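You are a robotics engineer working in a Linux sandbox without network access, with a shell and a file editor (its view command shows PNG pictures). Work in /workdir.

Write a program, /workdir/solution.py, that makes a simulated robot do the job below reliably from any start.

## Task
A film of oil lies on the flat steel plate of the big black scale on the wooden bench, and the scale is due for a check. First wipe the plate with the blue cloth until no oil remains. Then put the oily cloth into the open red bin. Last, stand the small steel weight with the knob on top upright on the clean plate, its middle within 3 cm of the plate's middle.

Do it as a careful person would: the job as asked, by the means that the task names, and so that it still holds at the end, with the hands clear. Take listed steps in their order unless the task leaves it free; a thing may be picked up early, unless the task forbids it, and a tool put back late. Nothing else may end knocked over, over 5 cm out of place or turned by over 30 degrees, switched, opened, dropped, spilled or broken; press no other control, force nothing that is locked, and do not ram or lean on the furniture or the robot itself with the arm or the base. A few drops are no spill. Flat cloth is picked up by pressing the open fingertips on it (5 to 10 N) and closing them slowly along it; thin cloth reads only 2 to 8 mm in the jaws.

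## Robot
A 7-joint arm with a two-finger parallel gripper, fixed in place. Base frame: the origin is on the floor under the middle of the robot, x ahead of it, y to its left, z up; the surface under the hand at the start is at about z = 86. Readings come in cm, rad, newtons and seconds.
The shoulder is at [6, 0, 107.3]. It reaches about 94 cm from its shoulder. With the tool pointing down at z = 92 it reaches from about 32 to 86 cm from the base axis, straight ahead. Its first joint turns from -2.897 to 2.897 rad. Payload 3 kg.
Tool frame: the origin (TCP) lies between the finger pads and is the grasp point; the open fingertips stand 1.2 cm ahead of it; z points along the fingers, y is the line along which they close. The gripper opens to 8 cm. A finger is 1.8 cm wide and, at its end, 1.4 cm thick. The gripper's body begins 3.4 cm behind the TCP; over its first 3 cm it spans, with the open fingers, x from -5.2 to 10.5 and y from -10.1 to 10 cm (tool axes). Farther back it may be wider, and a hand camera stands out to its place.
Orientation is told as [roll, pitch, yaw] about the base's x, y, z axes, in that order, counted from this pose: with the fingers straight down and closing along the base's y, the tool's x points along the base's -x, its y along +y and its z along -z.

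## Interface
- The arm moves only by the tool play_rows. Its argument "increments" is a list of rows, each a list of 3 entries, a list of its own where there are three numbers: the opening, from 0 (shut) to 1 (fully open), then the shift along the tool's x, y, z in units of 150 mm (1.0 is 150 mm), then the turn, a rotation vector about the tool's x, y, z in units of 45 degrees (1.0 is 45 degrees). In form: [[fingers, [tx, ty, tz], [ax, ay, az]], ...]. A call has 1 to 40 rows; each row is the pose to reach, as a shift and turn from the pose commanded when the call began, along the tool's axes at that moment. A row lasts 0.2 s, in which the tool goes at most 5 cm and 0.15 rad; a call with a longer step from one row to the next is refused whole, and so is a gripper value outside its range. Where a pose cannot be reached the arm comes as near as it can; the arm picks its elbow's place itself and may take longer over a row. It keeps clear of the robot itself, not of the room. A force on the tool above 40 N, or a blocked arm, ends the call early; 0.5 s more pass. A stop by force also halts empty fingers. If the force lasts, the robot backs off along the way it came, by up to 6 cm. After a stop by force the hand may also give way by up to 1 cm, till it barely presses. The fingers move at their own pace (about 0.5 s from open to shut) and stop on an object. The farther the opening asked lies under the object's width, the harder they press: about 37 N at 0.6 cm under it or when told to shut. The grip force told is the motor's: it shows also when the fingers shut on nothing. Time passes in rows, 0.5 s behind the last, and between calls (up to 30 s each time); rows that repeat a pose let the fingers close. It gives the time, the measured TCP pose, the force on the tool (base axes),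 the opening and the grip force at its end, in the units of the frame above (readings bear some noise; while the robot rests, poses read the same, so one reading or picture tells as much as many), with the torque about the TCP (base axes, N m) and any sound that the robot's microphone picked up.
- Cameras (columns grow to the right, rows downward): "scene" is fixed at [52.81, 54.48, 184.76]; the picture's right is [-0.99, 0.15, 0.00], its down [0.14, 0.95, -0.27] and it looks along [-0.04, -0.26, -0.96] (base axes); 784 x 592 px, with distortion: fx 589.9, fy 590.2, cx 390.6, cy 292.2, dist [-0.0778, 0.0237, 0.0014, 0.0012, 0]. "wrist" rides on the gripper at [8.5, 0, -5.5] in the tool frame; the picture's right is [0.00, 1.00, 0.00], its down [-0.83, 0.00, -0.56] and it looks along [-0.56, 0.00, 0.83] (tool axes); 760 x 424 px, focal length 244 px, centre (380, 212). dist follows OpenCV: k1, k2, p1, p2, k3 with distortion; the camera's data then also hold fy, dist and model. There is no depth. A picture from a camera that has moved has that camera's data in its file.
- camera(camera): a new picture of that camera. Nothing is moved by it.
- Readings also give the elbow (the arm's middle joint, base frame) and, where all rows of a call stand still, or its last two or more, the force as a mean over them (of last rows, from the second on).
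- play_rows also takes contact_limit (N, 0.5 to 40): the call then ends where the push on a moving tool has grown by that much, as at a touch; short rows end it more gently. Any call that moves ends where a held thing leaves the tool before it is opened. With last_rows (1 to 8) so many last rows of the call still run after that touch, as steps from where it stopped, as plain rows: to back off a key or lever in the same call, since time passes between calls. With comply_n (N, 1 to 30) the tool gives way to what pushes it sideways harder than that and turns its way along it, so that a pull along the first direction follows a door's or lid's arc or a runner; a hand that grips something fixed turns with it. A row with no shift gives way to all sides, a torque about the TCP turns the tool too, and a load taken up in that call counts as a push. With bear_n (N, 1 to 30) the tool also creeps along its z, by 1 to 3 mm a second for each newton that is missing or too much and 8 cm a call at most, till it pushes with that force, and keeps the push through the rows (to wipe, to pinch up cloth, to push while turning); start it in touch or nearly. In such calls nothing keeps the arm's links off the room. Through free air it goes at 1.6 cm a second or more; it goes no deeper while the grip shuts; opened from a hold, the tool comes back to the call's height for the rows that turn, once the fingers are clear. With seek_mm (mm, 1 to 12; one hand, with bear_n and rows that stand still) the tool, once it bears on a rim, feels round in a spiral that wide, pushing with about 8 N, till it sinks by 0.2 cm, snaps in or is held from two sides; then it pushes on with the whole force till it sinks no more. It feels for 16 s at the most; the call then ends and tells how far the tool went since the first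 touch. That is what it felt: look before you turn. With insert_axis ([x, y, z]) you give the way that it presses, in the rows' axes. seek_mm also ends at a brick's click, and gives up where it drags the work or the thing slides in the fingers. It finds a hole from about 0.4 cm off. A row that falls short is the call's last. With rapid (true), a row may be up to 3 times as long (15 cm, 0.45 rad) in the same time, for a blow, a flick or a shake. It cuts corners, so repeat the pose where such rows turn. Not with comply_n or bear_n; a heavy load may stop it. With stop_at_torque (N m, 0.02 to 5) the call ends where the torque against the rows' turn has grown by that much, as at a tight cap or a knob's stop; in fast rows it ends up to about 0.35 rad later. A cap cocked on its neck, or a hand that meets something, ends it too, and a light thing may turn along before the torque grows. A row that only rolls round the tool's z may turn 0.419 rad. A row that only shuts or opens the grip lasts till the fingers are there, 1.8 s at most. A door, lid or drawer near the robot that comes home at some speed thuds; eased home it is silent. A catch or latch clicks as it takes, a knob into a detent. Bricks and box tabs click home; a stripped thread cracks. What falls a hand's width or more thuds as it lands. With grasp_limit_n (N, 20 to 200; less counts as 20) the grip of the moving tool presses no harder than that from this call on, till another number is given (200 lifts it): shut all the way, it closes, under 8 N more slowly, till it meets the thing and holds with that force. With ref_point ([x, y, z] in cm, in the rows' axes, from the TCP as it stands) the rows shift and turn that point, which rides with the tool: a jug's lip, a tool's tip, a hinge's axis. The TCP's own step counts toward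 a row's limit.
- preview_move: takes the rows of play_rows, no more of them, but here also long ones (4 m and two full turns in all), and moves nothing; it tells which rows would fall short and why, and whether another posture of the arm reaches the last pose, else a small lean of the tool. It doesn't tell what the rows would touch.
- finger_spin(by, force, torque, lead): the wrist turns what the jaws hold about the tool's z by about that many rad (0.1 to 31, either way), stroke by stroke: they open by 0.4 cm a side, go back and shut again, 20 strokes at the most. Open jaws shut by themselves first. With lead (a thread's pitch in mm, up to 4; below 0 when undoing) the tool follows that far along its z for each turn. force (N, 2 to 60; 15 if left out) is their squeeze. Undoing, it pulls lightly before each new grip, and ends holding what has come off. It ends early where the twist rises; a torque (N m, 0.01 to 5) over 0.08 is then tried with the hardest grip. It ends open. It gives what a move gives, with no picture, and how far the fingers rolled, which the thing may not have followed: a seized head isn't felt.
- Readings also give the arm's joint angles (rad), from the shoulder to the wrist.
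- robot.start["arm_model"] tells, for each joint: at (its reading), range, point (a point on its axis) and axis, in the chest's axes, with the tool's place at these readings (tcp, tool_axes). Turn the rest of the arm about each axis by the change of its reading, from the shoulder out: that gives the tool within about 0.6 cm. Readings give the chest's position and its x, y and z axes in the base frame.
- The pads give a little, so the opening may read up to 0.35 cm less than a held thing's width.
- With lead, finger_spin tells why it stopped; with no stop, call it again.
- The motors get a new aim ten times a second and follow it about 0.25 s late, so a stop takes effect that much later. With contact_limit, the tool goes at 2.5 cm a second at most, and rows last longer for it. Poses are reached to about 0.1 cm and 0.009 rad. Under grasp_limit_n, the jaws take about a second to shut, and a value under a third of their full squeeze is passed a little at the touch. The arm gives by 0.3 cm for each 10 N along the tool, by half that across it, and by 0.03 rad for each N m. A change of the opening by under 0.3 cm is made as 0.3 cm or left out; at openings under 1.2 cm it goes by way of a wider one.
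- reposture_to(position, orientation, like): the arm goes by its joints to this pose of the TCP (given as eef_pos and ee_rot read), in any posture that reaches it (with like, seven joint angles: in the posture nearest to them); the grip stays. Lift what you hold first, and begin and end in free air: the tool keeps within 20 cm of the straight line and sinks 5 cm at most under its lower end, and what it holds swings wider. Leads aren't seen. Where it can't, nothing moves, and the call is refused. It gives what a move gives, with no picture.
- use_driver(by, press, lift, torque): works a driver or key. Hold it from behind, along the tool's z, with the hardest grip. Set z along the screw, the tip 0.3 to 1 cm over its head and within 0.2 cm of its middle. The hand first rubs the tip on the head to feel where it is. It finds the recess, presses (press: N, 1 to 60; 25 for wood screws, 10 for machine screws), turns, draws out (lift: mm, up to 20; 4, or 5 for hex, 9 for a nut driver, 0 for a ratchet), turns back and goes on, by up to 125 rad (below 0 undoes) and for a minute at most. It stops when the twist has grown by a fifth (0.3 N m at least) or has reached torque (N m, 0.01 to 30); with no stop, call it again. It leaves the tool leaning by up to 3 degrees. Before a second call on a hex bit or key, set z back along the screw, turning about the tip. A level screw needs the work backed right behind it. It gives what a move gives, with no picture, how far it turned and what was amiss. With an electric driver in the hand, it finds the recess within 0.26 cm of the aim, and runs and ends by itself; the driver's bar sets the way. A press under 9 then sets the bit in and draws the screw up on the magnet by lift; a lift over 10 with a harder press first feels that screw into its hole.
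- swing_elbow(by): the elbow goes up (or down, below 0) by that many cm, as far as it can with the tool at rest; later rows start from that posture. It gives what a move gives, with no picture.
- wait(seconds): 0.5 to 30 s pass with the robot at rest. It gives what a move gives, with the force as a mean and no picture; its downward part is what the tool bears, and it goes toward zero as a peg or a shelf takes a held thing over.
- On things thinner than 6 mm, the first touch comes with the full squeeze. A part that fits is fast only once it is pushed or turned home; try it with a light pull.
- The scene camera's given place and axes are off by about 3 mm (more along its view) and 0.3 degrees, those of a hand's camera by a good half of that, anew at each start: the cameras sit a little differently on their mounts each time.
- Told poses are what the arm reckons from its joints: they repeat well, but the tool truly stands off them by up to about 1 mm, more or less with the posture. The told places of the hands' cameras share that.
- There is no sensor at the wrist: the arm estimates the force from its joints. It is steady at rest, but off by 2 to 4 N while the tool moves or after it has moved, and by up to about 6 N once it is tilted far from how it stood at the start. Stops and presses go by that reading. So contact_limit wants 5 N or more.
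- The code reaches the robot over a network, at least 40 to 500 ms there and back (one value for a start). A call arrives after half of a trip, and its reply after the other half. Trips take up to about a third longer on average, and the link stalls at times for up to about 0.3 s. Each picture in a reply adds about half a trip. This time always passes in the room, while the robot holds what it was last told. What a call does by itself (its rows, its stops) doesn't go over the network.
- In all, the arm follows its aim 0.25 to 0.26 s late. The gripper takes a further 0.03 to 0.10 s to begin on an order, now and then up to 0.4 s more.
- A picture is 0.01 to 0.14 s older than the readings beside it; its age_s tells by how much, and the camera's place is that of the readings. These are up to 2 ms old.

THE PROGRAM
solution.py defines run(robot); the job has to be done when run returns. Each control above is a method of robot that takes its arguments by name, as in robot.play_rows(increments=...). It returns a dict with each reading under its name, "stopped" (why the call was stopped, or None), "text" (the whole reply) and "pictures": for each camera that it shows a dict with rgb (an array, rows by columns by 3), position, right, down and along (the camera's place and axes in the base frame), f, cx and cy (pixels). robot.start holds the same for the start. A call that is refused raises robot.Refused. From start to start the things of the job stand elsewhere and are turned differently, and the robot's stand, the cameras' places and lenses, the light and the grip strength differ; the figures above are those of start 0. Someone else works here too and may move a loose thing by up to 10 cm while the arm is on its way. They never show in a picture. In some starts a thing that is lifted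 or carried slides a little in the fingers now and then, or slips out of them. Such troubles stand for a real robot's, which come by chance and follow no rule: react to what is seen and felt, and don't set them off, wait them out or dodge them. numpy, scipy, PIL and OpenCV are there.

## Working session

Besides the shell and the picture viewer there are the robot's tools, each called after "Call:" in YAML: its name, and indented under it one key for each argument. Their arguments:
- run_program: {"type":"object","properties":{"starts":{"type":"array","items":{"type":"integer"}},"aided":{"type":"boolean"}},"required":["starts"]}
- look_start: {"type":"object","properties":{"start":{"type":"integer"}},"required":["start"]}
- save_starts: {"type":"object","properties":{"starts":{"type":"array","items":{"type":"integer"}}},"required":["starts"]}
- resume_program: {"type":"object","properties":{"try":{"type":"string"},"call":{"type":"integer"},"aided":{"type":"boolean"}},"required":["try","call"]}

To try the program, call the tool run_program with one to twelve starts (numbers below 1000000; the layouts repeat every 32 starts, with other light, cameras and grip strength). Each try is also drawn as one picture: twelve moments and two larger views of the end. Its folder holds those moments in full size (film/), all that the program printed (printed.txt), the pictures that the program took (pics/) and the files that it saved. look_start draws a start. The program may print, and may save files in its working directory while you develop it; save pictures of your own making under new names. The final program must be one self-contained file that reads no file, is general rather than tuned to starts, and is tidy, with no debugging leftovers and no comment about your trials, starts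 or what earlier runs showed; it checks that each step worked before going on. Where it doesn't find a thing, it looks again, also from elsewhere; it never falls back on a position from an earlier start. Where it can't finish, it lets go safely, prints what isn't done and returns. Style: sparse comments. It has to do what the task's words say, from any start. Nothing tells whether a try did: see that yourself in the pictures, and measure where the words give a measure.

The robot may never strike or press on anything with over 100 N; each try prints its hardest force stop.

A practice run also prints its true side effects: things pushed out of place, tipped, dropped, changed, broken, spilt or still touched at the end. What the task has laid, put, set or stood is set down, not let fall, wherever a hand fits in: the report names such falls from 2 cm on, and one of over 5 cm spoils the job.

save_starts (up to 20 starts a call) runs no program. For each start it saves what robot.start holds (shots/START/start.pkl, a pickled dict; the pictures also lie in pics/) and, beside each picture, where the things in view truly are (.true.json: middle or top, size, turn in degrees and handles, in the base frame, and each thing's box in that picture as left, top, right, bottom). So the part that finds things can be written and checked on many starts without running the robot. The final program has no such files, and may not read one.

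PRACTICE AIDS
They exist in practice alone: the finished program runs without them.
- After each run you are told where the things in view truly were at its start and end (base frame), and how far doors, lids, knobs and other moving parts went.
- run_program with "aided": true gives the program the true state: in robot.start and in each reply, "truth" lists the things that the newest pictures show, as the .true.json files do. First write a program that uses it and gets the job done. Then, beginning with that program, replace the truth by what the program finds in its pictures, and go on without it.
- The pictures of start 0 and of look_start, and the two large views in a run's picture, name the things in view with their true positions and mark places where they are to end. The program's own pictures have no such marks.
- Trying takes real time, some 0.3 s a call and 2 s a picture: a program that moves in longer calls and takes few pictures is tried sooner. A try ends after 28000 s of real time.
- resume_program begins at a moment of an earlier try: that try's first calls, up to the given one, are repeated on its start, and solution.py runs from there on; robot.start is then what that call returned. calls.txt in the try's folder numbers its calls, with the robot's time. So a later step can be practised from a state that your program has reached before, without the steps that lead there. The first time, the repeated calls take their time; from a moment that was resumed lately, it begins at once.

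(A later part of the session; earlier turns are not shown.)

View /workdir/out/a.png

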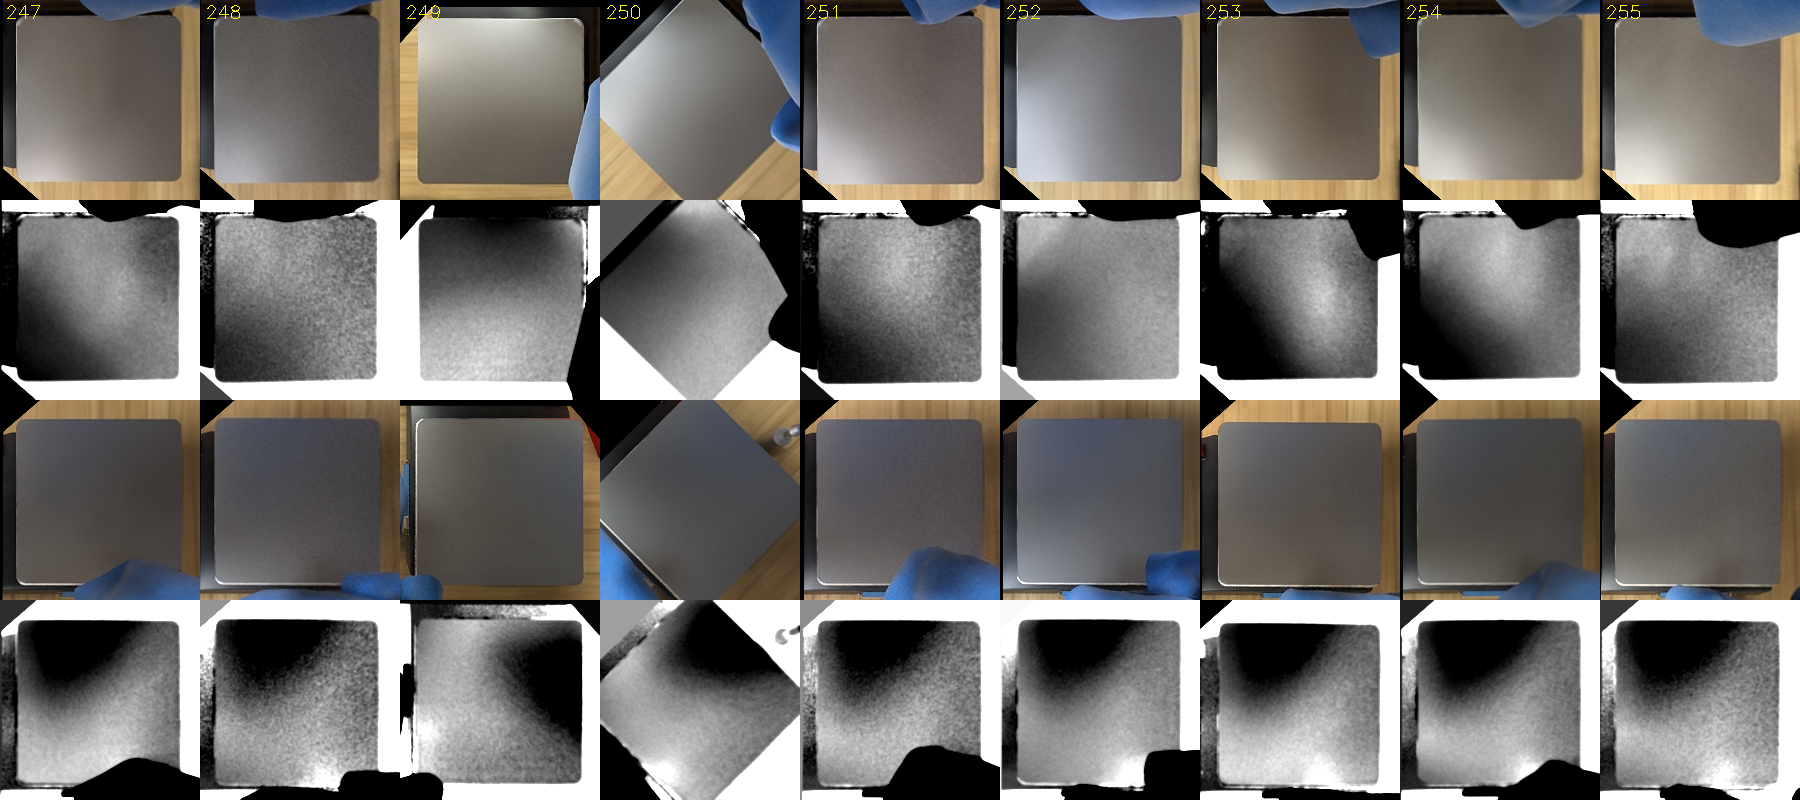

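Call:
run_program:
  starts: [320,321,322,323,324,325,326,327,328,329,330,331]

```text
start 320: the program ran to its end; ended at 182 s after 70 calls; force stops 0; side effects: none; picture: runs/027_start320/film.png
truly, at the start (base frame, cm): microfiber cloth middle [58.2, 55.8, 86.1], its own corners [[48.4, 66.1, 86.2], [47.9, 46.6, 86.1], [67.1, 45.9, 86.1], [68.1, 65.5, 86.1]], 100% lying open; reject bin middle [36.6, 52.7, 88.7], turned 81.0 degrees; check weight middle [82.2, 40.1, 88.7], turned -180.0 degrees; postal scale pan top top [51.6, 26.0, 91.2], turned -90.0 degrees; postal scale pan middle [51.6, 26.0, 90.9], slid to 0.0 (shut -0.1, open 0.9); postal scale tare button middle [36.3, 16.8, 89.1], slid to -0.0 (shut 0.0, open 0.2); postal scale middle [48.1, 25.5, 87.7], turned -90.0 degrees; insert press ram middle [85.0, 7.0, 113.6], slid to -0.0 (shut -0.2, open 7.2); sensor housing middle [60.0, -5.0, 87.2], turned -107.0 degrees; insert press lever middle [85.9, 1.2, 124.7], turned to -0.0 degrees (shut 0.0, open 75.0); postal scale power switch middle [36.1, 35.4, 89.2], turned to -9.0 degrees (shut -9.0, open 9.0); sensor housing middle [60.0, -12.0, 87.2], turned -101.0 degrees; insert press sliding jig middle [82.7, 7.0, 88.2], slid to 0.0 (shut 0.0, open 10.0); insert press power switch middle [85.6, 18.5, 90.8], turned to -9.0 degrees (shut -9.0, open 9.0)
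truly, at the end (base frame, cm): microfiber cloth middle [36.4, 52.5, 87.9], its own corners [[36.4, 53.8, 86.4], [33.7, 52.2, 86.5], [37.8, 53.1, 86.5], [33.9, 57.0, 86.4]], 23% lying open; reject bin middle [36.6, 52.7, 88.7], turned 81.0 degrees; check weight middle [51.7, 25.9, 93.9], turned -179.0 degrees; postal scale pan top top [51.6, 26.0, 91.2], turned -90.0 degrees; postal scale pan middle [51.6, 26.0, 90.9], slid to 0.01 (shut -0.1, open 0.9); postal scale middle [48.1, 25.5, 87.7], turned -90.0 degrees; postal scale power switch middle [36.1, 35.4, 89.2], turned to -9.0 degrees (shut -9.0, open 9.0); postal scale tare button middle [36.3, 16.8, 89.1], slid to -0.0 (shut 0.0, open 0.2); insert press power switch middle [85.6, 18.5, 90.8], turned to -9.0 degrees (shut -9.0, open 9.0); insert press ram middle [85.0, 7.0, 113.6], slid to -0.0 (shut -0.2, open 7.2); sensor housing middle [60.0, -5.0, 87.2], turned -107.0 degrees; insert press sliding jig middle [82.7, 7.0, 88.2], slid to 0.0 (shut 0.0, open 10.0); star knob middle [91.5, 41.5, 101.8], turned -6.0 degrees; hardware cabinet springs drawer middle [95.2, 31.0, 108.8], slid to 0.0 (shut 0.0, open 12.5); hardware cabinet clips drawer middle [95.2, 31.0, 102.0], slid to 0.0 (shut 0.0, open 12.5); nut middle [91.0, 41.5, 94.1], turned -90.0 degrees
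truly, parts that move: postal scale pan slides from -1 (shut) to 9 (open) mm: 0 at the start, 0 to 0.6 on the way, 0.1 at the end; postal scale tare button slides from 0 (shut) to 2 (open) mm: -0 at the start, -0 to -0 on the way, -0 at the end; insert press ram slides from -2 (shut) to 72 (open) mm: -0 at the start, -0 to -0 on the way, -0 at the end; insert press lever turns from 0 (shut) to 75 (open) degrees: -0 at the start, -0 to -0 on the way, -0 at the end; postal scale power switch turns from -9 (shut) to 9 (open) degrees: -9 at the start, -9 to -9 on the way, -9 at the end; insert press sliding jig slides from 0 (shut) to 100 (open) mm: 0 at the start, 0 to 0 on the way, 0 at the end; insert press power switch turns from -9 (shut) to 9 (open) degrees: -9 at the start, -9 to -9 on the way, -9 at the end; color fan deck purple leaf turns from -80 (shut) to 80 (open) degrees: 42 at the start, 42 to 42 on the way, 42 at the end
The plate is wiped, the cloth is in the bin and the weight stands on the plate.

start 321: the program ran to its end; ended at 196 s after 85 calls; force stops 0; side effects: none; picture: runs/027_start321/film.png
truly, at the start (base frame, cm): microfiber cloth middle [53.2, 55.8, 86.1], its own corners [[43.4, 66.1, 86.2], [42.9, 46.6, 86.1], [62.1, 45.9, 86.1], [63.1, 65.5, 86.1]], 100% lying open; reject bin middle [32.2, 59.8, 88.7], turned 27.0 degrees; check weight middle [66.0, 36.9, 88.7], turned -53.0 degrees; postal scale pan top top [46.6, 26.0, 91.2], turned -90.0 degrees; magnifier lamp head middle [14.0, 65.4, 120.7], turned to 0.1 degrees (shut -45.0, open 45.0); postal scale power switch middle [31.1, 35.4, 89.2], turned to -9.0 degrees (shut -9.0, open 9.0); postal scale tare button middle [31.3, 16.8, 89.1],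 slid to -0.0 (shut 0.0, open 0.2); postal scale pan middle [46.6, 26.0, 90.9], slid to 0.0 (shut -0.1, open 0.9); postal scale middle [43.1, 25.5, 87.7], turned -90.0 degrees; safety goggles middle [-1.0, 63.0, 89.7], turned 0.0 degrees
truly, at the end (base frame, cm): microfiber cloth middle [32.1, 59.4, 88.5], its own corners [[28.4, 59.9, 86.7], [27.4, 56.4, 86.4], [35.3, 60.0, 86.4], [36.6, 61.9, 87.0]], 22% lying open; reject bin middle [32.2, 59.8, 88.7], turned 27.0 degrees; check weight middle [46.4, 25.8, 93.9], turned -43.0 degrees; postal scale pan top top [46.6, 26.0, 91.2], turned -90.0 degrees; postal scale pan middle [46.6, 26.0, 90.9], slid to 0.01 (shut -0.1, open 0.9); postal scale middle [43.1, 25.5, 87.7], turned -90.0 degrees; postal scale power switch middle [31.1, 35.4, 89.2], turned to -9.0 degrees (shut -9.0, open 9.0); insert press power switch middle [80.6, 18.5, 90.8], turned to -9.0 degrees (shut -9.0, open 9.0); insert press ram middle [80.0, 7.0, 113.6], slid to -0.0 (shut -0.2, open 7.2); sensor housing middle [55.0, -5.0, 87.2], turned -107.0 degrees; insert press sliding jig middle [77.7, 7.0, 88.2], slid to 0.0 (shut 0.0, open 10.0); hardware cabinet springs drawer middle [90.2, 31.0, 108.8], slid to 0.0 (shut 0.0, open 12.5); hardware cabinet clips drawer middle [90.2, 31.0, 102.0], slid to 0.0 (shut 0.0, open 12.5); nut middle [86.0, 41.5, 94.1], turned -90.0 degrees; washer middle [89.5, 31.0, 93.9], turned -90.0 degrees; hardware cabinet washers drawer middle [90.2, 31.0, 95.2], slid to 0.0 (shut 0.0, open 12.5)
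truly, parts that move: magnifier lamp head turns from -45 (shut) to 45 (open) degrees: 0.1 at the start, 0.1 to 0.1 on the way, 0.1 at the end; postal scale power switch turns from -9 (shut) to 9 (open) degrees: -9 at the start, -9 to -9 on the way, -9 at the end; postal scale tare button slides from 0 (shut) to 2 (open) mm: -0 at the start, -0 to -0 on the way, -0 at the end; postal scale pan slides from -1 (shut) to 9 (open) mm: 0 at the start, 0 to 0.6 on the way, 0.1 at the end; insert press ram slides from -2 (shut) to 72 (open) mm: -0 at the start, -0 to -0 on the way, -0 at the end; insert press power switch turns from -9 (shut) to 9 (open) degrees: -9 at the start, -9 to -9 on the way, -9 at the end; insert press sliding jig slides from 0 (shut) to 100 (open) mm: 0 at the start, 0 to 0 on the way, 0 at the end; color fan deck purple leaf turns from -80 (shut) to 80 (open) degrees: 42 at the start, 42 to 42 on the way, 42 at the end
Trying again: the weight slipped out
The plate is wiped, the cloth is in the bin and the weight stands on the plate.

start 322: the program ran to its end; ended at 187 s after 70 calls; force stops 0; side effects: none; picture: runs/027_start322/film.png
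truly, at the start (base frame, cm): microfiber cloth middle [58.2, 45.8, 86.1], its own corners [[48.4, 56.1, 86.2], [47.9, 36.6, 86.1], [67.1, 35.9, 86.1], [68.1, 55.5, 86.1]], 100% lying open; reject bin middle [37.6, 50.7, 88.7], turned 124.0 degrees; check weight middle [78.1, 41.3, 88.7], turned 136.0 degrees; postal scale pan top top [51.6, 16.0, 91.2], turned -90.0 degrees; postal scale tare button middle [36.3, 6.8, 89.1], slid to -0.0 (shut 0.0, open 0.2); postal scale pan middle [51.6, 16.0, 90.9], slid to 0.0 (shut -0.1, open 0.9); postal scale middle [48.1, 15.5, 87.7], turned -90.0 degrees; postal scale power switch middle [36.1, 25.4, 89.2], turned to -9.0 degrees (shut -9.0, open 9.0); sensor housing middle [60.0, -15.0, 87.2], turned -107.0 degrees
truly, at the end (base frame, cm): microfiber cloth middle [37.5, 51.5, 87.9], its own corners [[34.7, 50.8, 86.4], [41.0, 48.7, 86.6], [36.9, 51.0, 86.4], [31.9, 49.1, 86.8]], 24% lying open; reject bin middle [37.6, 50.7, 88.7], turned 124.0 degrees; check weight middle [51.5, 15.8, 93.9], turned 106.0 degrees; postal scale pan top top [51.6, 16.0, 91.2], turned -90.0 degrees; postal scale pan middle [51.6, 16.0, 90.9], slid to 0.01 (shut -0.1, open 0.9); postal scale middle [48.1, 15.5, 87.7], turned -90.0 degrees; postal scale power switch middle [36.1, 25.4, 89.2], turned to -9.0 degrees (shut -9.0, open 9.0); postal scale tare button middle [36.3, 6.8, 89.1], slid to -0.0 (shut 0.0, open 0.2); insert press power switch middle [85.6, 8.5, 90.8], turned to -9.0 degrees (shut -9.0, open 9.0); insert press ram middle [85.0, -3.0, 113.6], slid to -0.0 (shut -0.2, open 7.2); sensor housing middle [60.0, -15.0, 87.2], turned -107.0 degrees; insert press sliding jig middle [82.7, -3.0, 88.2], slid to 0.0 (shut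 0.0, open 10.0); hardware cabinet springs drawer middle [95.2, 21.0, 108.8], slid to 0.0 (shut 0.0, open 12.5); hardware cabinet clips drawer middle [95.2, 21.0, 102.0], slid to 0.0 (shut 0.0, open 12.5); nut middle [91.0, 31.5, 94.1], turned -90.0 degrees; washer middle [94.5, 21.0, 93.9], turned -90.0 degrees
truly, parts that move: postal scale tare button slides from 0 (shut) to 2 (open) mm: -0 at the start, -0 to -0 on the way, -0 at the end; postal scale pan slides from -1 (shut) to 9 (open) mm: 0 at the start, 0 to 0.6 on the way, 0.1 at the end; postal scale power switch turns from -9 (shut) to 9 (open) degrees: -9 at the start, -9 to -9 on the way, -9 at the end; insert press ram slides from -2 (shut) to 72 (open) mm: -0 at the start, -0 to -0 on the way, -0 at the end; insert press power switch turns from -9 (shut) to 9 (open) degrees: -9 at the start, -9 to -9 on the way, -9 at the end; insert press sliding jig slides from 0 (shut) to 100 (open) mm: 0 at the start, 0 to 0 on the way, 0 at the end; color fan deck purple leaf turns from -80 (shut) to 80 (open) degrees: 42 at the start, 42 to 42 on the way, 42 at the end; color fan deck pink leaf turns from -80 (shut) to 80 (open) degrees: 30 at the start, 30 to 30 on the way, 30 at the end
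The plate is wiped, the cloth is in the bin and the weight stands on the plate.

start 323: the program ran to its end; ended at 198 s after 88 calls; force stops 0; side effects: none; picture: runs/027_start323/film.png
truly, at the start (base frame, cm): microfiber cloth middle [53.2, 50.8, 86.1], its own corners [[43.4, 61.1, 86.2], [42.9, 41.6, 86.1], [62.1, 40.9, 86.1], [63.1, 60.5, 86.1]], 100% lying open; reject bin middle [31.6, 45.4, 88.7], turned 70.0 degrees; check weight middle [70.2, 23.8, 88.7], turned 149.0 degrees; postal scale pan top top [46.6, 21.0, 91.2], turned -90.0 degrees; sensor housing middle [55.0, -10.0, 87.2], turned -107.0 degrees; sensor housing middle [55.0, -17.0, 87.2], turned -101.0 degrees; insert press ram middle [80.0, 2.0, 113.6], slid to -0.0 (shut -0.2, open 7.2); idler wheel middle [55.0, -27.0, 86.8], turned -90.0 degrees; arbor press ram middle [80.0, -27.0, 110.7], slid to 0.0 (shut -0.2, open 7.2); postal scale tare button middle [31.3, 11.8, 89.1], slid to -0.0 (shut 0.0, open 0.2); postal scale pan middle [46.6, 21.0, 90.9], slid to 0.0 (shut -0.1, open 0.9); postal scale middle [43.1, 20.5, 87.7], turned -90.0 degrees; idler wheel middle [55.0, -33.5, 86.8], turned -90.0 degrees; insert press sliding jig middle [77.7, 2.0, 88.2], slid to 0.0 (shut 0.0, open 10.0)
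truly, at the end (base frame, cm): microfiber cloth middle [31.7, 45.5, 88.2], its own corners [[31.4, 46.9, 86.4], [29.3, 45.9, 86.4], [31.4, 47.3, 86.8], [34.9, 48.5, 86.4]], 21% lying open; reject bin middle [31.6, 45.4, 88.7], turned 70.0 degrees; check weight middle [46.7, 21.0, 93.9], turned 171.0 degrees; postal scale pan top top [46.6, 21.0, 91.2], turned -90.0 degrees; postal scale pan middle [46.6, 21.0, 90.9], slid to 0.01 (shut -0.1, open 0.9); postal scale middle [43.1, 20.6, 87.7], turned -90.0 degrees; postal scale power switch middle [31.1, 30.4, 89.2], turned to -9.0 degrees (shut -9.0, open 9.0); postal scale tare button middle [31.3, 11.8, 89.1], slid to -0.0 (shut 0.0, open 0.2); insert press power switch middle [80.6, 13.5, 90.8], turned to -9.0 degrees (shut -9.0, open 9.0); insert press ram middle [80.0, 2.0, 113.6], slid to -0.0 (shut -0.2, open 7.2); sensor housing middle [55.0, -10.0, 87.2], turned -107.0 degrees; disc magnet middle [87.0, 34.0, 107.6], turned -90.0 degrees; insert press sliding jig middle [77.7, 2.0, 88.2], slid to 0.0 (shut 0.0, open 10.0); disc magnet middle [87.0, 36.5, 107.6], turned -90.0 degrees; star knob middle [86.5, 36.5, 101.8], turned -6.0 degrees; hardware cabinet springs drawer middle [90.2, 26.0, 108.8], slid to 0.0 (shut 0.0, open 12.5)
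truly, parts that move: insert press ram slides from -2 (shut) to 72 (open) mm: -0 at the start, -0 to -0 on the way, -0 at the end; arbor press ram slides from -2 (shut) to 72 (open) mm: 0 at the start, 0 to 0 on the way, 0 at the end; postal scale tare button slides from 0 (shut) to 2 (open) mm: -0 at the start, -0 to -0 on the way, -0 at the end; postal scale pan slides from -1 (shut) to 9 (open) mm: 0 at the start, 0 to 0.5 on the way, 0.1 at the end; insert press sliding jig slides from 0 (shut) to 100 (open) mm: 0 at the start, 0 to 0 on the way, 0 at the end; postal scale power switch turns from -9 (shut) to 9 (open) degrees: -9 at the start, -9 to -9 on the way, -9 at the end; insert press power switch turns from -9 (shut) to 9 (open) degrees: -9 at the start, -9 to -9 on the way, -9 at the end; color fan deck purple leaf turns from -80 (shut) to 80 (open) degrees: 42 at the start, 42 to 42 on the way, 42 at the end
Trying again: the weight is not where it was seen
Trying again: the weight slipped out
The plate is wiped, the cloth is in the bin and the weight stands on the plate.

start 324: the program ran to its end; ended at 193 s after 79 calls; force stops 0; side effects: none; picture: runs/027_start324/film.png
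truly, at the start (base frame, cm): microfiber cloth middle [58.2, 55.8, 86.1], its own corners [[48.4, 66.1, 86.2], [47.9, 46.6, 86.1], [67.1, 45.9, 86.1], [68.1, 65.5, 86.1]], 100% lying open; reject bin middle [37.7, 51.8, 88.7], turned -57.0 degrees; check weight middle [76.8, 55.8, 88.7], turned -148.0 degrees; postal scale pan top top [51.6, 26.0, 91.2], turned -90.0 degrees; sensor housing middle [60.0, -5.0, 87.2], turned -107.0 degrees; sensor housing middle [60.0, -12.0, 87.2], turned -101.0 degrees; insert press ram middle [85.0, 7.0, 113.6], slid to -0.0 (shut -0.2, open 7.2); idler wheel middle [60.0, -22.0, 86.8], turned -90.0 degrees; arbor press ram middle [85.0, -22.0, 110.7], slid to 0.0 (shut -0.2, open 7.2); postal scale tare button middle [36.3, 16.8, 89.1], slid to -0.0 (shut 0.0, open 0.2); idler wheel middle [60.0, -28.5, 86.8], turned -90.0 degrees; postal scale pan middle [51.6, 26.0, 90.9], slid to 0.0 (shut -0.1, open 0.9); postal scale middle [48.1, 25.5, 87.7], turned -90.0 degrees; insert press sliding jig middle [82.7, 7.0, 88.2], slid to 0.0 (shut 0.0, open 10.0); arbor press sliding jig middle [82.7, -22.0, 88.2], slid to 0.0 (shut 0.0, open 10.0); notebook middle [42.0, -35.0, 86.6], turned 0.0 degrees
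truly, at the end (base frame, cm): microfiber cloth middle [38.5, 51.6, 88.0], its own corners [[38.4, 49.6, 86.4], [39.4, 46.1, 86.4], [38.6, 52.0, 86.4], [35.4, 54.6, 86.6]], 23% lying open; reject bin middle [37.7, 51.8, 88.7], turned -57.0 degrees; check weight middle [51.7, 26.0, 93.9], turned -144.0 degrees; postal scale pan top top [51.6, 26.0, 91.2], turned -90.0 degrees; postal scale pan middle [51.6, 26.0, 90.9], slid to 0.01 (shut -0.1, open 0.9); postal scale middle [48.1, 25.5, 87.7], turned -90.0 degrees; postal scale power switch middle [36.1, 35.4, 89.2], turned to -9.0 degrees (shut -9.0, open 9.0); postal scale tare button middle [36.3, 16.8, 89.1], slid to -0.0 (shut 0.0, open 0.2); insert press power switch middle [85.6, 18.5, 90.8], turned to -9.0 degrees (shut -9.0, open 9.0); insert press ram middle [85.0, 7.0, 113.6], slid to -0.0 (shut -0.2, open 7.2); sensor housing middle [60.0, -5.0, 87.2], turned -107.0 degrees; insert press sliding jig middle [82.7, 7.0, 88.2], slid to 0.0 (shut 0.0, open 10.0); hardware cabinet clips drawer middle [95.2, 31.0, 102.0], slid to 0.0 (shut 0.0, open 12.5); nut middle [91.0, 41.5, 94.1], turned -90.0 degrees; washer middle [94.5, 31.0, 93.9], turned -90.0 degrees; hardware cabinet washers drawer middle [95.2, 31.0, 95.2], slid to 0.0 (shut 0.0, open 12.5)
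truly, parts that move: insert press ram slides from -2 (shut) to 72 (open) mm: -0 at the start, -0 to -0 on the way, -0 at the end; arbor press ram slides from -2 (shut) to 72 (open) mm: 0 at the start, 0 to 0 on the way, 0 at the end; postal scale tare button slides from 0 (shut) to 2 (open) mm: -0 at the start, -0 to -0 on the way, -0 at the end; postal scale pan slides from -1 (shut) to 9 (open) mm: 0 at the start, 0 to 0.6 on the way, 0.1 at the end; insert press sliding jig slides from 0 (shut) to 100 (open) mm: 0 at the start, 0 to 0 on the way, 0 at the end; arbor press sliding jig slides from 0 (shut) to 100 (open) mm: 0 at the start, 0 to 0 on the way, 0 at the end; postal scale power switch turns from -9 (shut) to 9 (open) degrees: -9 at the start, -9 to -9 on the way, -9 at the end; insert press power switch turns from -9 (shut) to 9 (open) degrees: -9 at the start, -9 to -9 on the way, -9 at the end
Trying again: the weight is not where it was seen
The plate is wiped, the cloth is in the bin and the weight stands on the plate.

start 325: the program ran to its end; ended at 187 s after 82 calls; force stops 0; side effects: none; picture: runs/027_start325/film.png
truly, at the start (base frame, cm): microfiber cloth middle [53.2, 50.8, 86.1], its own corners [[43.4, 61.1, 86.2], [42.9, 41.6, 86.1], [62.1, 40.9, 86.1], [63.1, 60.5, 86.1]], 100% lying open; reject bin middle [32.5, 49.8, 88.7], turned 79.0 degrees; check weight middle [71.8, 44.0, 88.7], turned 176.0 degrees; postal scale pan top top [46.6, 21.0, 91.2], turned -90.0 degrees; postal scale tare button middle [31.3, 11.8, 89.1], slid to -0.0 (shut 0.0, open 0.2); sensor housing middle [55.0, -10.0, 87.2], turned -107.0 degrees; sensor housing middle [55.0, -17.0, 87.2], turned -101.0 degrees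; postal scale pan middle [46.6, 21.0, 90.9], slid to 0.0 (shut -0.1, open 0.9); postal scale middle [43.1, 20.5, 87.7], turned -90.0 degrees; idler wheel middle [55.0, -27.0, 86.8], turned -90.0 degrees; insert press ram middle [80.0, 2.0, 113.6], slid to -0.0 (shut -0.2, open 7.2); insert press lever middle [80.9, -3.8, 124.7], turned to -0.0 degrees (shut 0.0, open 75.0); postal scale power switch middle [31.1, 30.4, 89.2], turned to -9.0 degrees (shut -9.0, open 9.0); idler wheel middle [55.0, -33.5, 86.8], turned -90.0 degrees; insert press sliding jig middle [77.7, 2.0, 88.2], slid to 0.0 (shut 0.0, open 10.0)
truly, at the end (base frame, cm): microfiber cloth middle [32.5, 49.9, 88.2], its own corners [[29.2, 51.0, 86.4], [31.2, 44.1, 86.5], [32.3, 50.4, 86.4], [31.8, 54.9, 86.6]], 26% lying open; reject bin middle [32.5, 49.8, 88.7], turned 79.0 degrees; check weight middle [46.6, 20.9, 93.9], turned -77.0 degrees; postal scale pan top top [46.6, 21.0, 91.2], turned -90.0 degrees; postal scale pan middle [46.6, 21.0, 90.9], slid to 0.01 (shut -0.1, open 0.9); postal scale middle [43.1, 20.5, 87.7], turned -90.0 degrees; postal scale power switch middle [31.1, 30.4, 89.2], turned to -9.0 degrees (shut -9.0, open 9.0); insert press power switch middle [80.6, 13.5, 90.8], turned to -9.0 degrees (shut -9.0, open 9.0); insert press ram middle [80.0, 2.0, 113.6], slid to -0.0 (shut -0.2, open 7.2); sensor housing middle [55.0, -10.0, 87.2], turned -107.0 degrees; insert press sliding jig middle [77.7, 2.0, 88.2], slid to 0.0 (shut 0.0, open 10.0); hardware cabinet springs drawer middle [90.2, 26.0, 108.8], slid to 0.0 (shut 0.0, open 12.5); hardware cabinet clips drawer middle [90.2, 26.0, 102.0], slid to 0.0 (shut 0.0, open 12.5); nut middle [86.0, 36.5, 94.1], turned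 -90.0 degrees; washer middle [89.5, 26.0, 93.9], turned -90.0 degrees; hardware cabinet washers drawer middle [90.2, 26.0, 95.2], slid to 0.0 (shut 0.0, open 12.5)
truly, parts that move: postal scale tare button slides from 0 (shut) to 2 (open) mm: -0 at the start, -0 to -0 on the way, -0 at the end; postal scale pan slides from -1 (shut) to 9 (open) mm: 0 at the start, 0 to 0.7 on the way, 0.1 at the end; insert press ram slides from -2 (shut) to 72 (open) mm: -0 at the start, -0 to -0 on the way, -0 at the end; insert press lever turns from 0 (shut) to 75 (open) degrees: -0 at the start, -0 to -0 on the way, -0 at the end; postal scale power switch turns from -9 (shut) to 9 (open) degrees: -9 at the start, -9 to -9 on the way, -9 at the end; insert press sliding jig slides from 0 (shut) to 100 (open) mm: 0 at the start, 0 to 0 on the way, 0 at the end; insert press power switch turns from -9 (shut) to 9 (open) degrees: -9 at the start, -9 to -9 on the way, -9 at the end; hardware cabinet magnets drawer slides from 0 (shut) to 125 (open) mm: 0 at the start, 0 to 0 on the way, 0 at the end
Trying again: the weight is not where it was seen
The plate is wiped, the cloth is in the bin and the weight stands on the plate.

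start 326: the program ran to its end; ended at 182 s after 70 calls; force stops 0; side effects: none; picture: runs/027_start326/film.png
truly, at the start (base frame, cm): microfiber cloth middle [58.2, 50.8, 86.1], its own corners [[48.4, 61.1, 86.2], [47.9, 41.6, 86.1], [67.1, 40.9, 86.1], [68.1, 60.5, 86.1]], 100% lying open; reject bin middle [36.0, 45.3, 88.7], turned 84.0 degrees; check weight middle [70.5, 43.7, 88.7], turned -156.0 degrees; postal scale pan top top [51.6, 21.0, 91.2], turned -90.0 degrees; magnifier lamp head middle [19.0, 60.4, 120.7], turned to 0.1 degrees (shut -45.0, open 45.0); postal scale power switch middle [36.1, 30.4, 89.2], turned to -9.0 degrees (shut -9.0, open 9.0); postal scale pan middle [51.6, 21.0, 90.9], slid to 0.0 (shut -0.1, open 0.9); postal scale tare button middle [36.3, 11.8, 89.1], slid to -0.0 (shut 0.0, open 0.2); postal scale middle [48.1, 20.5, 87.7], turned -90.0 degrees; insulating tape middle [-5.0, 45.0, 86.9], turned -90.0 degrees; color fan deck purple leaf middle [50.2, 67.3, 89.1], turned to 42.0 degrees (shut -80.0, open 80.0); color fan deck pink leaf middle [49.3, 68.2, 88.8], turned to 30.0 degrees (shut -80.0, open 80.0)
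truly, at the end (base frame, cm): microfiber cloth middle [35.6, 45.5, 88.0], its own corners [[36.7, 48.3, 87.2], [36.6, 40.2, 86.4], [35.4, 42.4, 86.6], [33.0, 48.5, 86.5]], 24% lying open; reject bin middle [36.0, 45.3, 88.7], turned 84.0 degrees; check weight middle [51.6, 21.6, 93.9], turned -150.0 degrees; postal scale pan top top [51.6, 21.0, 91.2], turned -90.0 degrees; postal scale pan middle [51.6, 21.0, 90.9], slid to 0.01 (shut -0.1, open 0.9); postal scale middle [48.1, 20.5, 87.7], turned -90.0 degrees; postal scale power switch middle [36.1, 30.4, 89.2], turned to -9.0 degrees (shut -9.0, open 9.0); postal scale tare button middle [36.3, 11.8, 89.1], slid to -0.0 (shut 0.0, open 0.2); insert press power switch middle [85.6, 13.5, 90.8], turned to -9.0 degrees (shut -9.0, open 9.0); insert press ram middle [85.0, 2.0, 113.6], slid to -0.0 (shut -0.2, open 7.2); sensor housing middle [60.0, -10.0, 87.2], turned -107.0 degrees; insert press sliding jig middle [82.7, 2.0, 88.2], slid to 0.0 (shut 0.0, open 10.0); hardware cabinet springs drawer middle [95.2, 26.0, 108.8], slid to 0.0 (shut 0.0, open 12.5); hardware cabinet clips drawer middle [95.2, 26.0, 102.0], slid to 0.0 (shut 0.0, open 12.5); nut middle [91.0, 36.5, 94.1], turned -90.0 degrees; washer middle [94.5, 26.0, 93.9], turned -90.0 degrees
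truly, parts that move: magnifier lamp head turns from -45 (shut) to 45 (open) degrees: 0.1 at the start, 0.1 to 0.1 on the way, 0.1 at the end; postal scale power switch turns from -9 (shut) to 9 (open) degrees: -9 at the start, -9 to -9 on the way, -9 at the end; postal scale pan slides from -1 (shut) to 9 (open) mm: 0 at the start, 0 to 0.6 on the way, 0.1 at the end; postal scale tare button slides from 0 (shut) to 2 (open) mm: -0 at the start, -0 to -0 on the way, -0 at the end; color fan deck purple leaf turns from -80 (shut) to 80 (open) degrees: 42 at the start, 42 to 42 on the way, 42 at the end; color fan deck pink leaf turns from -80 (shut) to 80 (open) degrees: 30 at the start, 30 to 30 on the way, 30 at the end; insert press power switch turns from -9 (shut) to 9 (open) degrees: -9 at the start, -9 to -9 on the way, -9 at the end; insert press sliding jig slides from 0 (shut) to 100 (open) mm: 0 at the start, 0 to 0 on the way, 0 at the end
The plate is wiped, the cloth is in the bin and the weight stands on the plate.

start 327: the program ran to its end; ended at 168 s after 70 calls; force stops 0; side effects: none; picture: runs/027_start327/film.png
truly, at the start (base frame, cm): microfiber cloth middle [58.2, 55.8, 86.1], its own corners [[48.4, 66.1, 86.2], [47.9, 46.6, 86.1], [67.1, 45.9, 86.1], [68.1, 65.5, 86.1]], 100% lying open; reject bin middle [39.3, 56.6, 88.7], turned -74.0 degrees; check weight middle [72.0, 37.8, 88.7], turned 83.0 degrees; postal scale pan top top [51.6, 26.0, 91.2], turned -90.0 degrees; postal scale tare button middle [36.3, 16.8, 89.1], slid to -0.0 (shut 0.0, open 0.2); sensor housing middle [60.0, -5.0, 87.2], turned -107.0 degrees; sensor housing middle [60.0, -12.0, 87.2], turned -101.0 degrees; insert press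 lever middle [85.9, 1.2, 124.7], turned to -0.0 degrees (shut 0.0, open 75.0); postal scale pan middle [51.6, 26.0, 90.9], slid to 0.0 (shut -0.1, open 0.9); insert press ram middle [85.0, 7.0, 113.6], slid to -0.0 (shut -0.2, open 7.2); idler wheel middle [60.0, -22.0, 86.8], turned -90.0 degrees
truly, at the end (base frame, cm): microfiber cloth middle [38.4, 56.4, 88.0], its own corners [[39.4, 54.5, 86.5], [37.3, 54.7, 86.4], [36.6, 58.0, 86.4], [39.2, 62.9, 86.4]], 23% lying open; reject bin middle [39.3, 56.6, 88.7], turned -74.0 degrees; check weight middle [51.3, 26.2, 93.9], turned 88.0 degrees; postal scale pan top top [51.6, 26.0, 91.2], turned -90.0 degrees; postal scale pan middle [51.6, 26.0, 90.9], slid to 0.01 (shut -0.1, open 0.9); postal scale middle [48.1, 25.5, 87.7], turned -90.0 degrees; postal scale power switch middle [36.1, 35.4, 89.2], turned to -9.0 degrees (shut -9.0, open 9.0); insert press power switch middle [85.6, 18.5, 90.8], turned to -9.0 degrees (shut -9.0, open 9.0); insert press ram middle [85.0, 7.0, 113.6], slid to -0.0 (shut -0.2, open 7.2); sensor housing middle [60.0, -5.0, 87.2], turned -107.0 degrees; insert press sliding jig middle [82.7, 7.0, 88.2], slid to 0.0 (shut 0.0, open 10.0); star knob middle [91.5, 41.5, 101.8], turned -6.0 degrees; hardware cabinet clips drawer middle [95.2, 31.0, 102.0], slid to 0.0 (shut 0.0, open 12.5); nut middle [91.0, 41.5, 94.1], turned -90.0 degrees; washer middle [94.5, 31.0, 93.9], turned -90.0 degrees; hardware cabinet washers drawer middle [95.2, 31.0, 95.2], slid to 0.0 (shut 0.0, open 12.5)
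truly, parts that move: postal scale tare button slides from 0 (shut) to 2 (open) mm: -0 at the start, -0 to -0 on the way, -0 at the end; insert press lever turns from 0 (shut) to 75 (open) degrees: -0 at the start, -0 to -0 on the way, -0 at the end; postal scale pan slides from -1 (shut) to 9 (open) mm: 0 at the start, 0 to 0.6 on the way, 0.1 at the end; insert press ram slides from -2 (shut) to 72 (open) mm: -0 at the start, -0 to -0 on the way, -0 at the end; postal scale power switch turns from -9 (shut) to 9 (open) degrees: -9 at the start, -9 to -9 on the way, -9 at the end; insert press power switch turns from -9 (shut) to 9 (open) degrees: -9 at the start, -9 to -9 on the way, -9 at the end; insert press sliding jig slides from 0 (shut) to 100 (open) mm: 0 at the start, 0 to 0 on the way, 0 at the end; color fan deck purple leaf turns from -80 (shut) to 80 (open) degrees: 42 at the start, 42 to 42 on the way, 42 at the end
The plate is wiped, the cloth is in the bin and the weight stands on the plate.

start 328: the program ran to its end; ended at 175 s after 70 calls; force stops 0; side effects: none; picture: runs/027_start328/film.png
truly, at the start (base frame, cm): microfiber cloth middle [53.2, 45.8, 86.1], its own corners [[43.4, 56.1, 86.2], [42.9, 36.6, 86.1], [62.1, 35.9, 86.1], [63.1, 55.5, 86.1]], 100% lying open; reject bin middle [33.8, 43.8, 88.7], turned 93.0 degrees; check weight middle [66.0, 22.0, 88.7], turned 4.0 degrees; postal scale pan top top [46.6, 16.0, 91.2], turned -90.0 degrees; postal scale pan middle [46.6, 16.0, 90.9], slid to 0.0 (shut -0.1, open 0.9); postal scale tare button middle [31.3, 6.8, 89.1], slid to -0.0 (shut 0.0, open 0.2); postal scale middle [43.1, 15.5, 87.7], turned -90.0 degrees; postal scale power switch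 middle [31.1, 25.4, 89.2], turned to -9.0 degrees (shut -9.0, open 9.0); sensor housing middle [55.0, -15.0, 87.2], turned -107.0 degrees; insert press ram middle [80.0, -3.0, 113.6], slid to -0.0 (shut -0.2, open 7.2); sensor housing middle [55.0, -22.0, 87.2], turned -101.0 degrees
truly, at the end (base frame, cm): microfiber cloth middle [33.1, 43.8, 88.1], its own corners [[34.8, 47.4, 86.4], [35.4, 38.7, 86.4], [31.3, 43.4, 86.5], [30.3, 47.7, 86.4]], 21% lying open; reject bin middle [33.8, 43.8, 88.7], turned 93.0 degrees; check weight middle [46.5, 16.6, 93.9], turned 5.0 degrees; postal scale pan top top [46.6, 16.0, 91.2], turned -90.0 degrees; postal scale pan middle [46.6, 16.0, 90.9], slid to 0.01 (shut -0.1, open 0.9); postal scale middle [43.1, 15.5, 87.7], turned -90.0 degrees; postal scale power switch middle [31.1, 25.4, 89.2], turned to -9.0 degrees (shut -9.0, open 9.0); postal scale tare button middle [31.3, 6.8, 89.1], slid to -0.0 (shut 0.0, open 0.2); insert press power switch middle [80.6, 8.5, 90.8], turned to -9.0 degrees (shut -9.0, open 9.0); insert press ram middle [80.0, -3.0, 113.6], slid to -0.0 (shut -0.2, open 7.2); sensor housing middle [55.0, -15.0, 87.2], turned -107.0 degrees; insert press sliding jig middle [77.7, -3.0, 88.2], slid to 0.0 (shut 0.0, open 10.0); hardware cabinet springs drawer middle [90.2, 21.0, 108.8], slid to 0.0 (shut 0.0, open 12.5); hardware cabinet clips drawer middle [90.2, 21.0, 102.0], slid to 0.0 (shut 0.0, open 12.5); nut middle [86.0, 31.5, 94.1], turned -90.0 degrees; washer middle [89.5, 21.0, 93.9], turned -90.0 degrees
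truly, parts that move: postal scale pan slides from -1 (shut) to 9 (open) mm: 0 at the start, 0 to 0.6 on the way, 0.1 at the end; postal scale tare button slides from 0 (shut) to 2 (open) mm: -0 at the start, -0 to -0 on the way, -0 at the end; postal scale power switch turns from -9 (shut) to 9 (open) degrees: -9 at the start, -9 to -9 on the way, -9 at the end; insert press ram slides from -2 (shut) to 72 (open) mm: -0 at the start, -0 to -0 on the way, -0 at the end; insert press power switch turns from -9 (shut) to 9 (open) degrees: -9 at the start, -9 to -9 on the way, -9 at the end; color fan deck purple leaf turns from -80 (shut) to 80 (open) degrees: 42 at the start, 42 to 42 on the way, 42 at the end; color fan deck pink leaf turns from -80 (shut) to 80 (open) degrees: 30 at the start, 30 to 30 on the way, 30 at the end; color fan deck red leaf turns from -80 (shut) to 80 (open) degrees: 18 at the start, 18 to 18 on the way, 18 at the end
The plate is wiped, the cloth is in the bin and the weight stands on the plate.

start 329: the program ran to its end; ended at 182 s after 73 calls; force stops 0; side effects: none; picture: runs/027_start329/film.png
truly, at the start (base frame, cm): microfiber cloth middle [48.2, 45.8, 86.1], its own corners [[38.4, 56.1, 86.2], [37.9, 36.6, 86.1], [57.1, 35.9, 86.1], [58.1, 55.5, 86.1]], 100% lying open; reject bin middle [28.7, 45.8, 88.7], turned 12.0 degrees; check weight middle [74.1, 26.3, 88.7], turned 3.0 degrees; postal scale pan top top [41.6, 16.0, 91.2], turned -90.0 degrees; postal scale pan middle [41.6, 16.0, 90.9], slid to 0.0 (shut -0.1, open 0.9); postal scale middle [38.1, 15.5, 87.7], turned -90.0 degrees; postal scale power switch middle [26.1, 25.4, 89.2], turned to -9.0 degrees (shut -9.0, open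 9.0); postal scale tare button middle [26.3, 6.8, 89.1], slid to -0.0 (shut 0.0, open 0.2); insert press ram middle [75.0, -3.0, 113.6], slid to -0.0 (shut -0.2, open 7.2); sensor housing middle [50.0, -15.0, 87.2], turned -107.0 degrees
truly, at the end (base frame, cm): microfiber cloth middle [28.1, 45.1, 88.0], its own corners [[30.0, 44.0, 86.4], [26.5, 43.8, 86.4], [27.8, 46.5, 86.7], [30.2, 49.0, 86.4]], 21% lying open; reject bin middle [28.7, 45.8, 88.7], turned 12.0 degrees; check weight middle [41.4, 16.3, 93.9], turned 123.0 degrees; postal scale pan top top [41.6, 16.0, 91.2], turned -90.0 degrees; postal scale pan middle [41.6, 16.0, 90.9], slid to 0.01 (shut -0.1, open 0.9); postal scale middle [38.1, 15.5, 87.7], turned -90.0 degrees; postal scale power switch middle [26.1, 25.4, 89.2], turned to -9.0 degrees (shut -9.0, open 9.0); insert press power switch middle [75.6, 8.5, 90.8], turned to -9.0 degrees (shut -9.0, open 9.0); insert press ram middle [75.0, -3.0, 113.6], slid to -0.0 (shut -0.2, open 7.2); sensor housing middle [50.0, -15.0, 87.2], turned -107.0 degrees; insert press sliding jig middle [72.7, -3.0, 88.2], slid to 0.0 (shut 0.0, open 10.0); hardware cabinet springs drawer middle [85.2, 21.0, 108.8], slid to 0.0 (shut 0.0, open 12.5); hardware cabinet clips drawer middle [85.2, 21.0, 102.0], slid to 0.0 (shut 0.0, open 12.5); nut middle [81.0, 31.5, 94.1], turned -90.0 degrees; washer middle [84.5, 21.0, 93.9], turned -90.0 degrees; hardware cabinet washers drawer middle [85.2, 21.0, 95.2], slid to 0.0 (shut 0.0, open 12.5)
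truly, parts that move: postal scale pan slides from -1 (shut) to 9 (open) mm: 0 at the start, 0 to 0.6 on the way, 0.1 at the end; postal scale power switch turns from -9 (shut) to 9 (open) degrees: -9 at the start, -9 to -9 on the way, -9 at the end; postal scale tare button slides from 0 (shut) to 2 (open) mm: -0 at the start, -0 to -0 on the way, -0 at the end; insert press ram slides from -2 (shut) to 72 (open) mm: -0 at the start, -0 to -0 on the way, -0 at the end; insert press power switch turns from -9 (shut) to 9 (open) degrees: -9 at the start, -9 to -9 on the way, -9 at the end; hardware cabinet magnets drawer slides from 0 (shut) to 125 (open) mm: 0 at the start, 0 to 0 on the way, 0 at the end; hardware cabinet knobs drawer slides from 0 (shut) to 125 (open) mm: 0 at the start, 0 to 0 on the way, 0 at the end; hardware cabinet inserts drawer slides from 0 (shut) to 125 (open) mm: 0 at the start, 0 to 0 on the way, 0 at the end
The plate is wiped, the cloth is in the bin and the weight stands on the plate.

start 330: the program ran to its end; ended at 202 s after 80 calls; force stops 0; side effects: none; picture: runs/027_start330/film.png
truly, at the start (base frame, cm): microfiber cloth middle [58.2, 45.8, 86.1], its own corners [[48.4, 56.1, 86.2], [47.9, 36.6, 86.1], [67.1, 35.9, 86.1], [68.1, 55.5, 86.1]], 100% lying open; reject bin middle [39.0, 45.6, 88.7], turned -102.0 degrees; check weight middle [75.0, 43.9, 88.7], turned 9.0 degrees; postal scale pan top top [51.6, 16.0, 91.2], turned -90.0 degrees; postal scale power switch middle [36.1, 25.4, 89.2], turned to -9.0 degrees (shut -9.0, open 9.0); postal scale tare button middle [36.3, 6.8, 89.1], slid to -0.0 (shut 0.0, open 0.2); postal scale pan middle [51.6, 16.0, 90.9], slid to 0.0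 (shut -0.1, open 0.9); postal scale middle [48.1, 15.5, 87.7], turned -90.0 degrees; magnifier lamp head middle [19.0, 55.4, 120.7], turned to 0.1 degrees (shut -45.0, open 45.0)
truly, at the end (base frame, cm): microfiber cloth middle [39.2, 45.0, 88.3], its own corners [[38.1, 44.7, 86.5], [35.5, 42.9, 86.9], [38.9, 45.0, 86.4], [40.6, 49.1, 86.6]], 22% lying open; reject bin middle [39.0, 45.6, 88.7], turned -102.0 degrees; check weight middle [51.8, 16.1, 93.9], turned 91.0 degrees; postal scale pan top top [51.6, 16.0, 91.2], turned -90.0 degrees; postal scale pan middle [51.6, 16.0, 90.9], slid to 0.01 (shut -0.1, open 0.9); postal scale middle [48.1, 15.6, 87.7], turned -90.0 degrees; postal scale power switch middle [36.1, 25.4, 89.2], turned to -9.0 degrees (shut -9.0, open 9.0); insert press power switch middle [85.6, 8.5, 90.8], turned to -9.0 degrees (shut -9.0, open 9.0); insert press ram middle [85.0, -3.0, 113.6], slid to -0.0 (shut -0.2, open 7.2); sensor housing middle [60.0, -15.0, 87.2], turned -107.0 degrees; washer middle [91.0, 21.0, 93.9], turned -90.0 degrees; insert press sliding jig middle [82.7, -3.0, 88.2], slid to 0.0 (shut 0.0, open 10.0); star knob middle [91.5, 31.5, 101.8], turned -6.0 degrees; hardware cabinet springs drawer middle [95.2, 21.0, 108.8], slid to 0.0 (shut 0.0, open 12.5); hardware cabinet clips drawer middle [95.2, 21.0, 102.0], slid to 0.0 (shut 0.0, open 12.5); nut middle [91.0, 31.5, 94.1], turned -90.0 degrees
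truly, parts that move: postal scale power switch turns from -9 (shut) to 9 (open) degrees: -9 at the start, -9 to -9 on the way, -9 at the end; postal scale tare button slides from 0 (shut) to 2 (open) mm: -0 at the start, -0 to -0 on the way, -0 at the end; postal scale pan slides from -1 (shut) to 9 (open) mm: 0 at the start, 0 to 0.5 on the way, 0.1 at the end; magnifier lamp head turns from -45 (shut) to 45 (open) degrees: 0.1 at the start, 0.1 to 0.1 on the way, 0.1 at the end; insert press ram slides from -2 (shut) to 72 (open) mm: -0 at the start, -0 to -0 on the way, -0 at the end; insert press power switch turns from -9 (shut) to 9 (open) degrees: -9 at the start, -9 to -9 on the way, -9 at the end; color fan deck purple leaf turns from -80 (shut) to 80 (open) degrees: 42 at the start, 42 to 42 on the way, 42 at the end; color fan deck pink leaf turns from -80 (shut) to 80 (open) degrees: 30 at the start, 30 to 30 on the way, 30 at the end
Trying again: the weight is not where it was seen
The plate is wiped, the cloth is in the bin and the weight stands on the plate.

start 331: the program ran to its end; ended at 182 s after 72 calls; force stops 0; side effects: none; picture: runs/027_start331/film.png
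truly, at the start (base frame, cm): microfiber cloth middle [53.2, 50.8, 86.1], its own corners [[43.4, 61.1, 86.2], [42.9, 41.6, 86.1], [62.1, 40.9, 86.1], [63.1, 60.5, 86.1]], 100% lying open; reject bin middle [32.2, 51.0, 88.7], turned -15.0 degrees; check weight middle [64.4, 25.0, 88.7], turned -52.0 degrees; postal scale pan top top [46.6, 21.0, 91.2], turned -90.0 degrees; postal scale pan middle [46.6, 21.0, 90.9], slid to 0.0 (shut -0.1, open 0.9); postal scale middle [43.1, 20.5, 87.7], turned -90.0 degrees; postal scale power switch middle [31.1, 30.4, 89.2], turned to -9.0 degrees (shut -9.0, open 9.0); insert press ram middle [80.0, 2.0, 113.6], slid to -0.0 (shut -0.2, open 7.2); disc magnet middle [87.0, 34.0, 107.6], turned -90.0 degrees; disc magnet middle [87.0, 36.5, 107.6], turned -90.0 degrees; disc magnet middle [87.0, 39.0, 107.6], turned -90.0 degrees; hardware cabinet springs drawer middle [90.2, 26.0, 108.8], slid to 0.0 (shut 0.0, open 12.5)
truly, at the end (base frame, cm): microfiber cloth middle [32.1, 50.6, 88.0], its own corners [[32.6, 51.0, 86.4], [27.6, 52.5, 87.2], [33.4, 53.2, 86.4], [34.8, 46.0, 86.4]], 19% lying open; reject bin middle [32.2, 51.0, 88.7], turned -15.0 degrees; check weight middle [46.6, 20.9, 93.9], turned -46.0 degrees; postal scale pan top top [46.6, 21.0, 91.2], turned -90.0 degrees; postal scale pan middle [46.6, 21.0, 90.9], slid to 0.01 (shut -0.1, open 0.9); postal scale middle [43.1, 20.6, 87.7], turned -90.0 degrees; postal scale power switch middle [31.1, 30.4, 89.2], turned to -9.0 degrees (shut -9.0, open 9.0); insert press power switch middle [80.6, 13.5, 90.8], turned to -9.0 degrees (shut -9.0, open 9.0); insert press ram middle [80.0, 2.0, 113.6], slid to -0.0 (shut -0.2, open 7.2); sensor housing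 middle [55.0, -10.0, 87.2], turned -107.0 degrees; insert press sliding jig middle [77.7, 2.0, 88.2], slid to 0.0 (shut 0.0, open 10.0); disc magnet middle [87.0, 34.0, 107.6], turned -90.0 degrees; disc magnet middle [87.0, 36.5, 107.6], turned -90.0 degrees; star knob middle [86.5, 36.5, 101.8], turned -6.0 degrees; hardware cabinet springs drawer middle [90.2, 26.0, 108.8], slid to 0.0 (shut 0.0, open 12.5); disc magnet middle [87.0, 39.0, 107.6], turned -90.0 degrees
truly, parts that move: postal scale pan slides from -1 (shut) to 9 (open) mm: 0 at the start, 0 to 0.6 on the way, 0.1 at the end; postal scale power switch turns from -9 (shut) to 9 (open) degrees: -9 at the start, -9 to -9 on the way, -9 at the end; insert press ram slides from -2 (shut) to 72 (open) mm: -0 at the start, -0 to -0 on the way, -0 at the end; hardware cabinet springs drawer slides from 0 (shut) to 125 (open) mm: 0 at the start, 0 to 0 on the way, 0 at the end; insert press power switch turns from -9 (shut) to 9 (open) degrees: -9 at the start, -9 to -9 on the way, -9 at the end; insert press sliding jig slides from 0 (shut) to 100 (open) mm: 0 at the start, 0 to 0 on the way, 0 at the end; color fan deck purple leaf turns from -80 (shut) to 80 (open) degrees: 42 at the start, 42 to 42 on the way, 42 at the end; color fan deck pink leaf turns from -80 (shut) to 80 (open) degrees: 30 at the start, 30 to 30 on the way, 30 at the end
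The plate is wiped, the cloth is in the bin and the weight stands on the plate.
```

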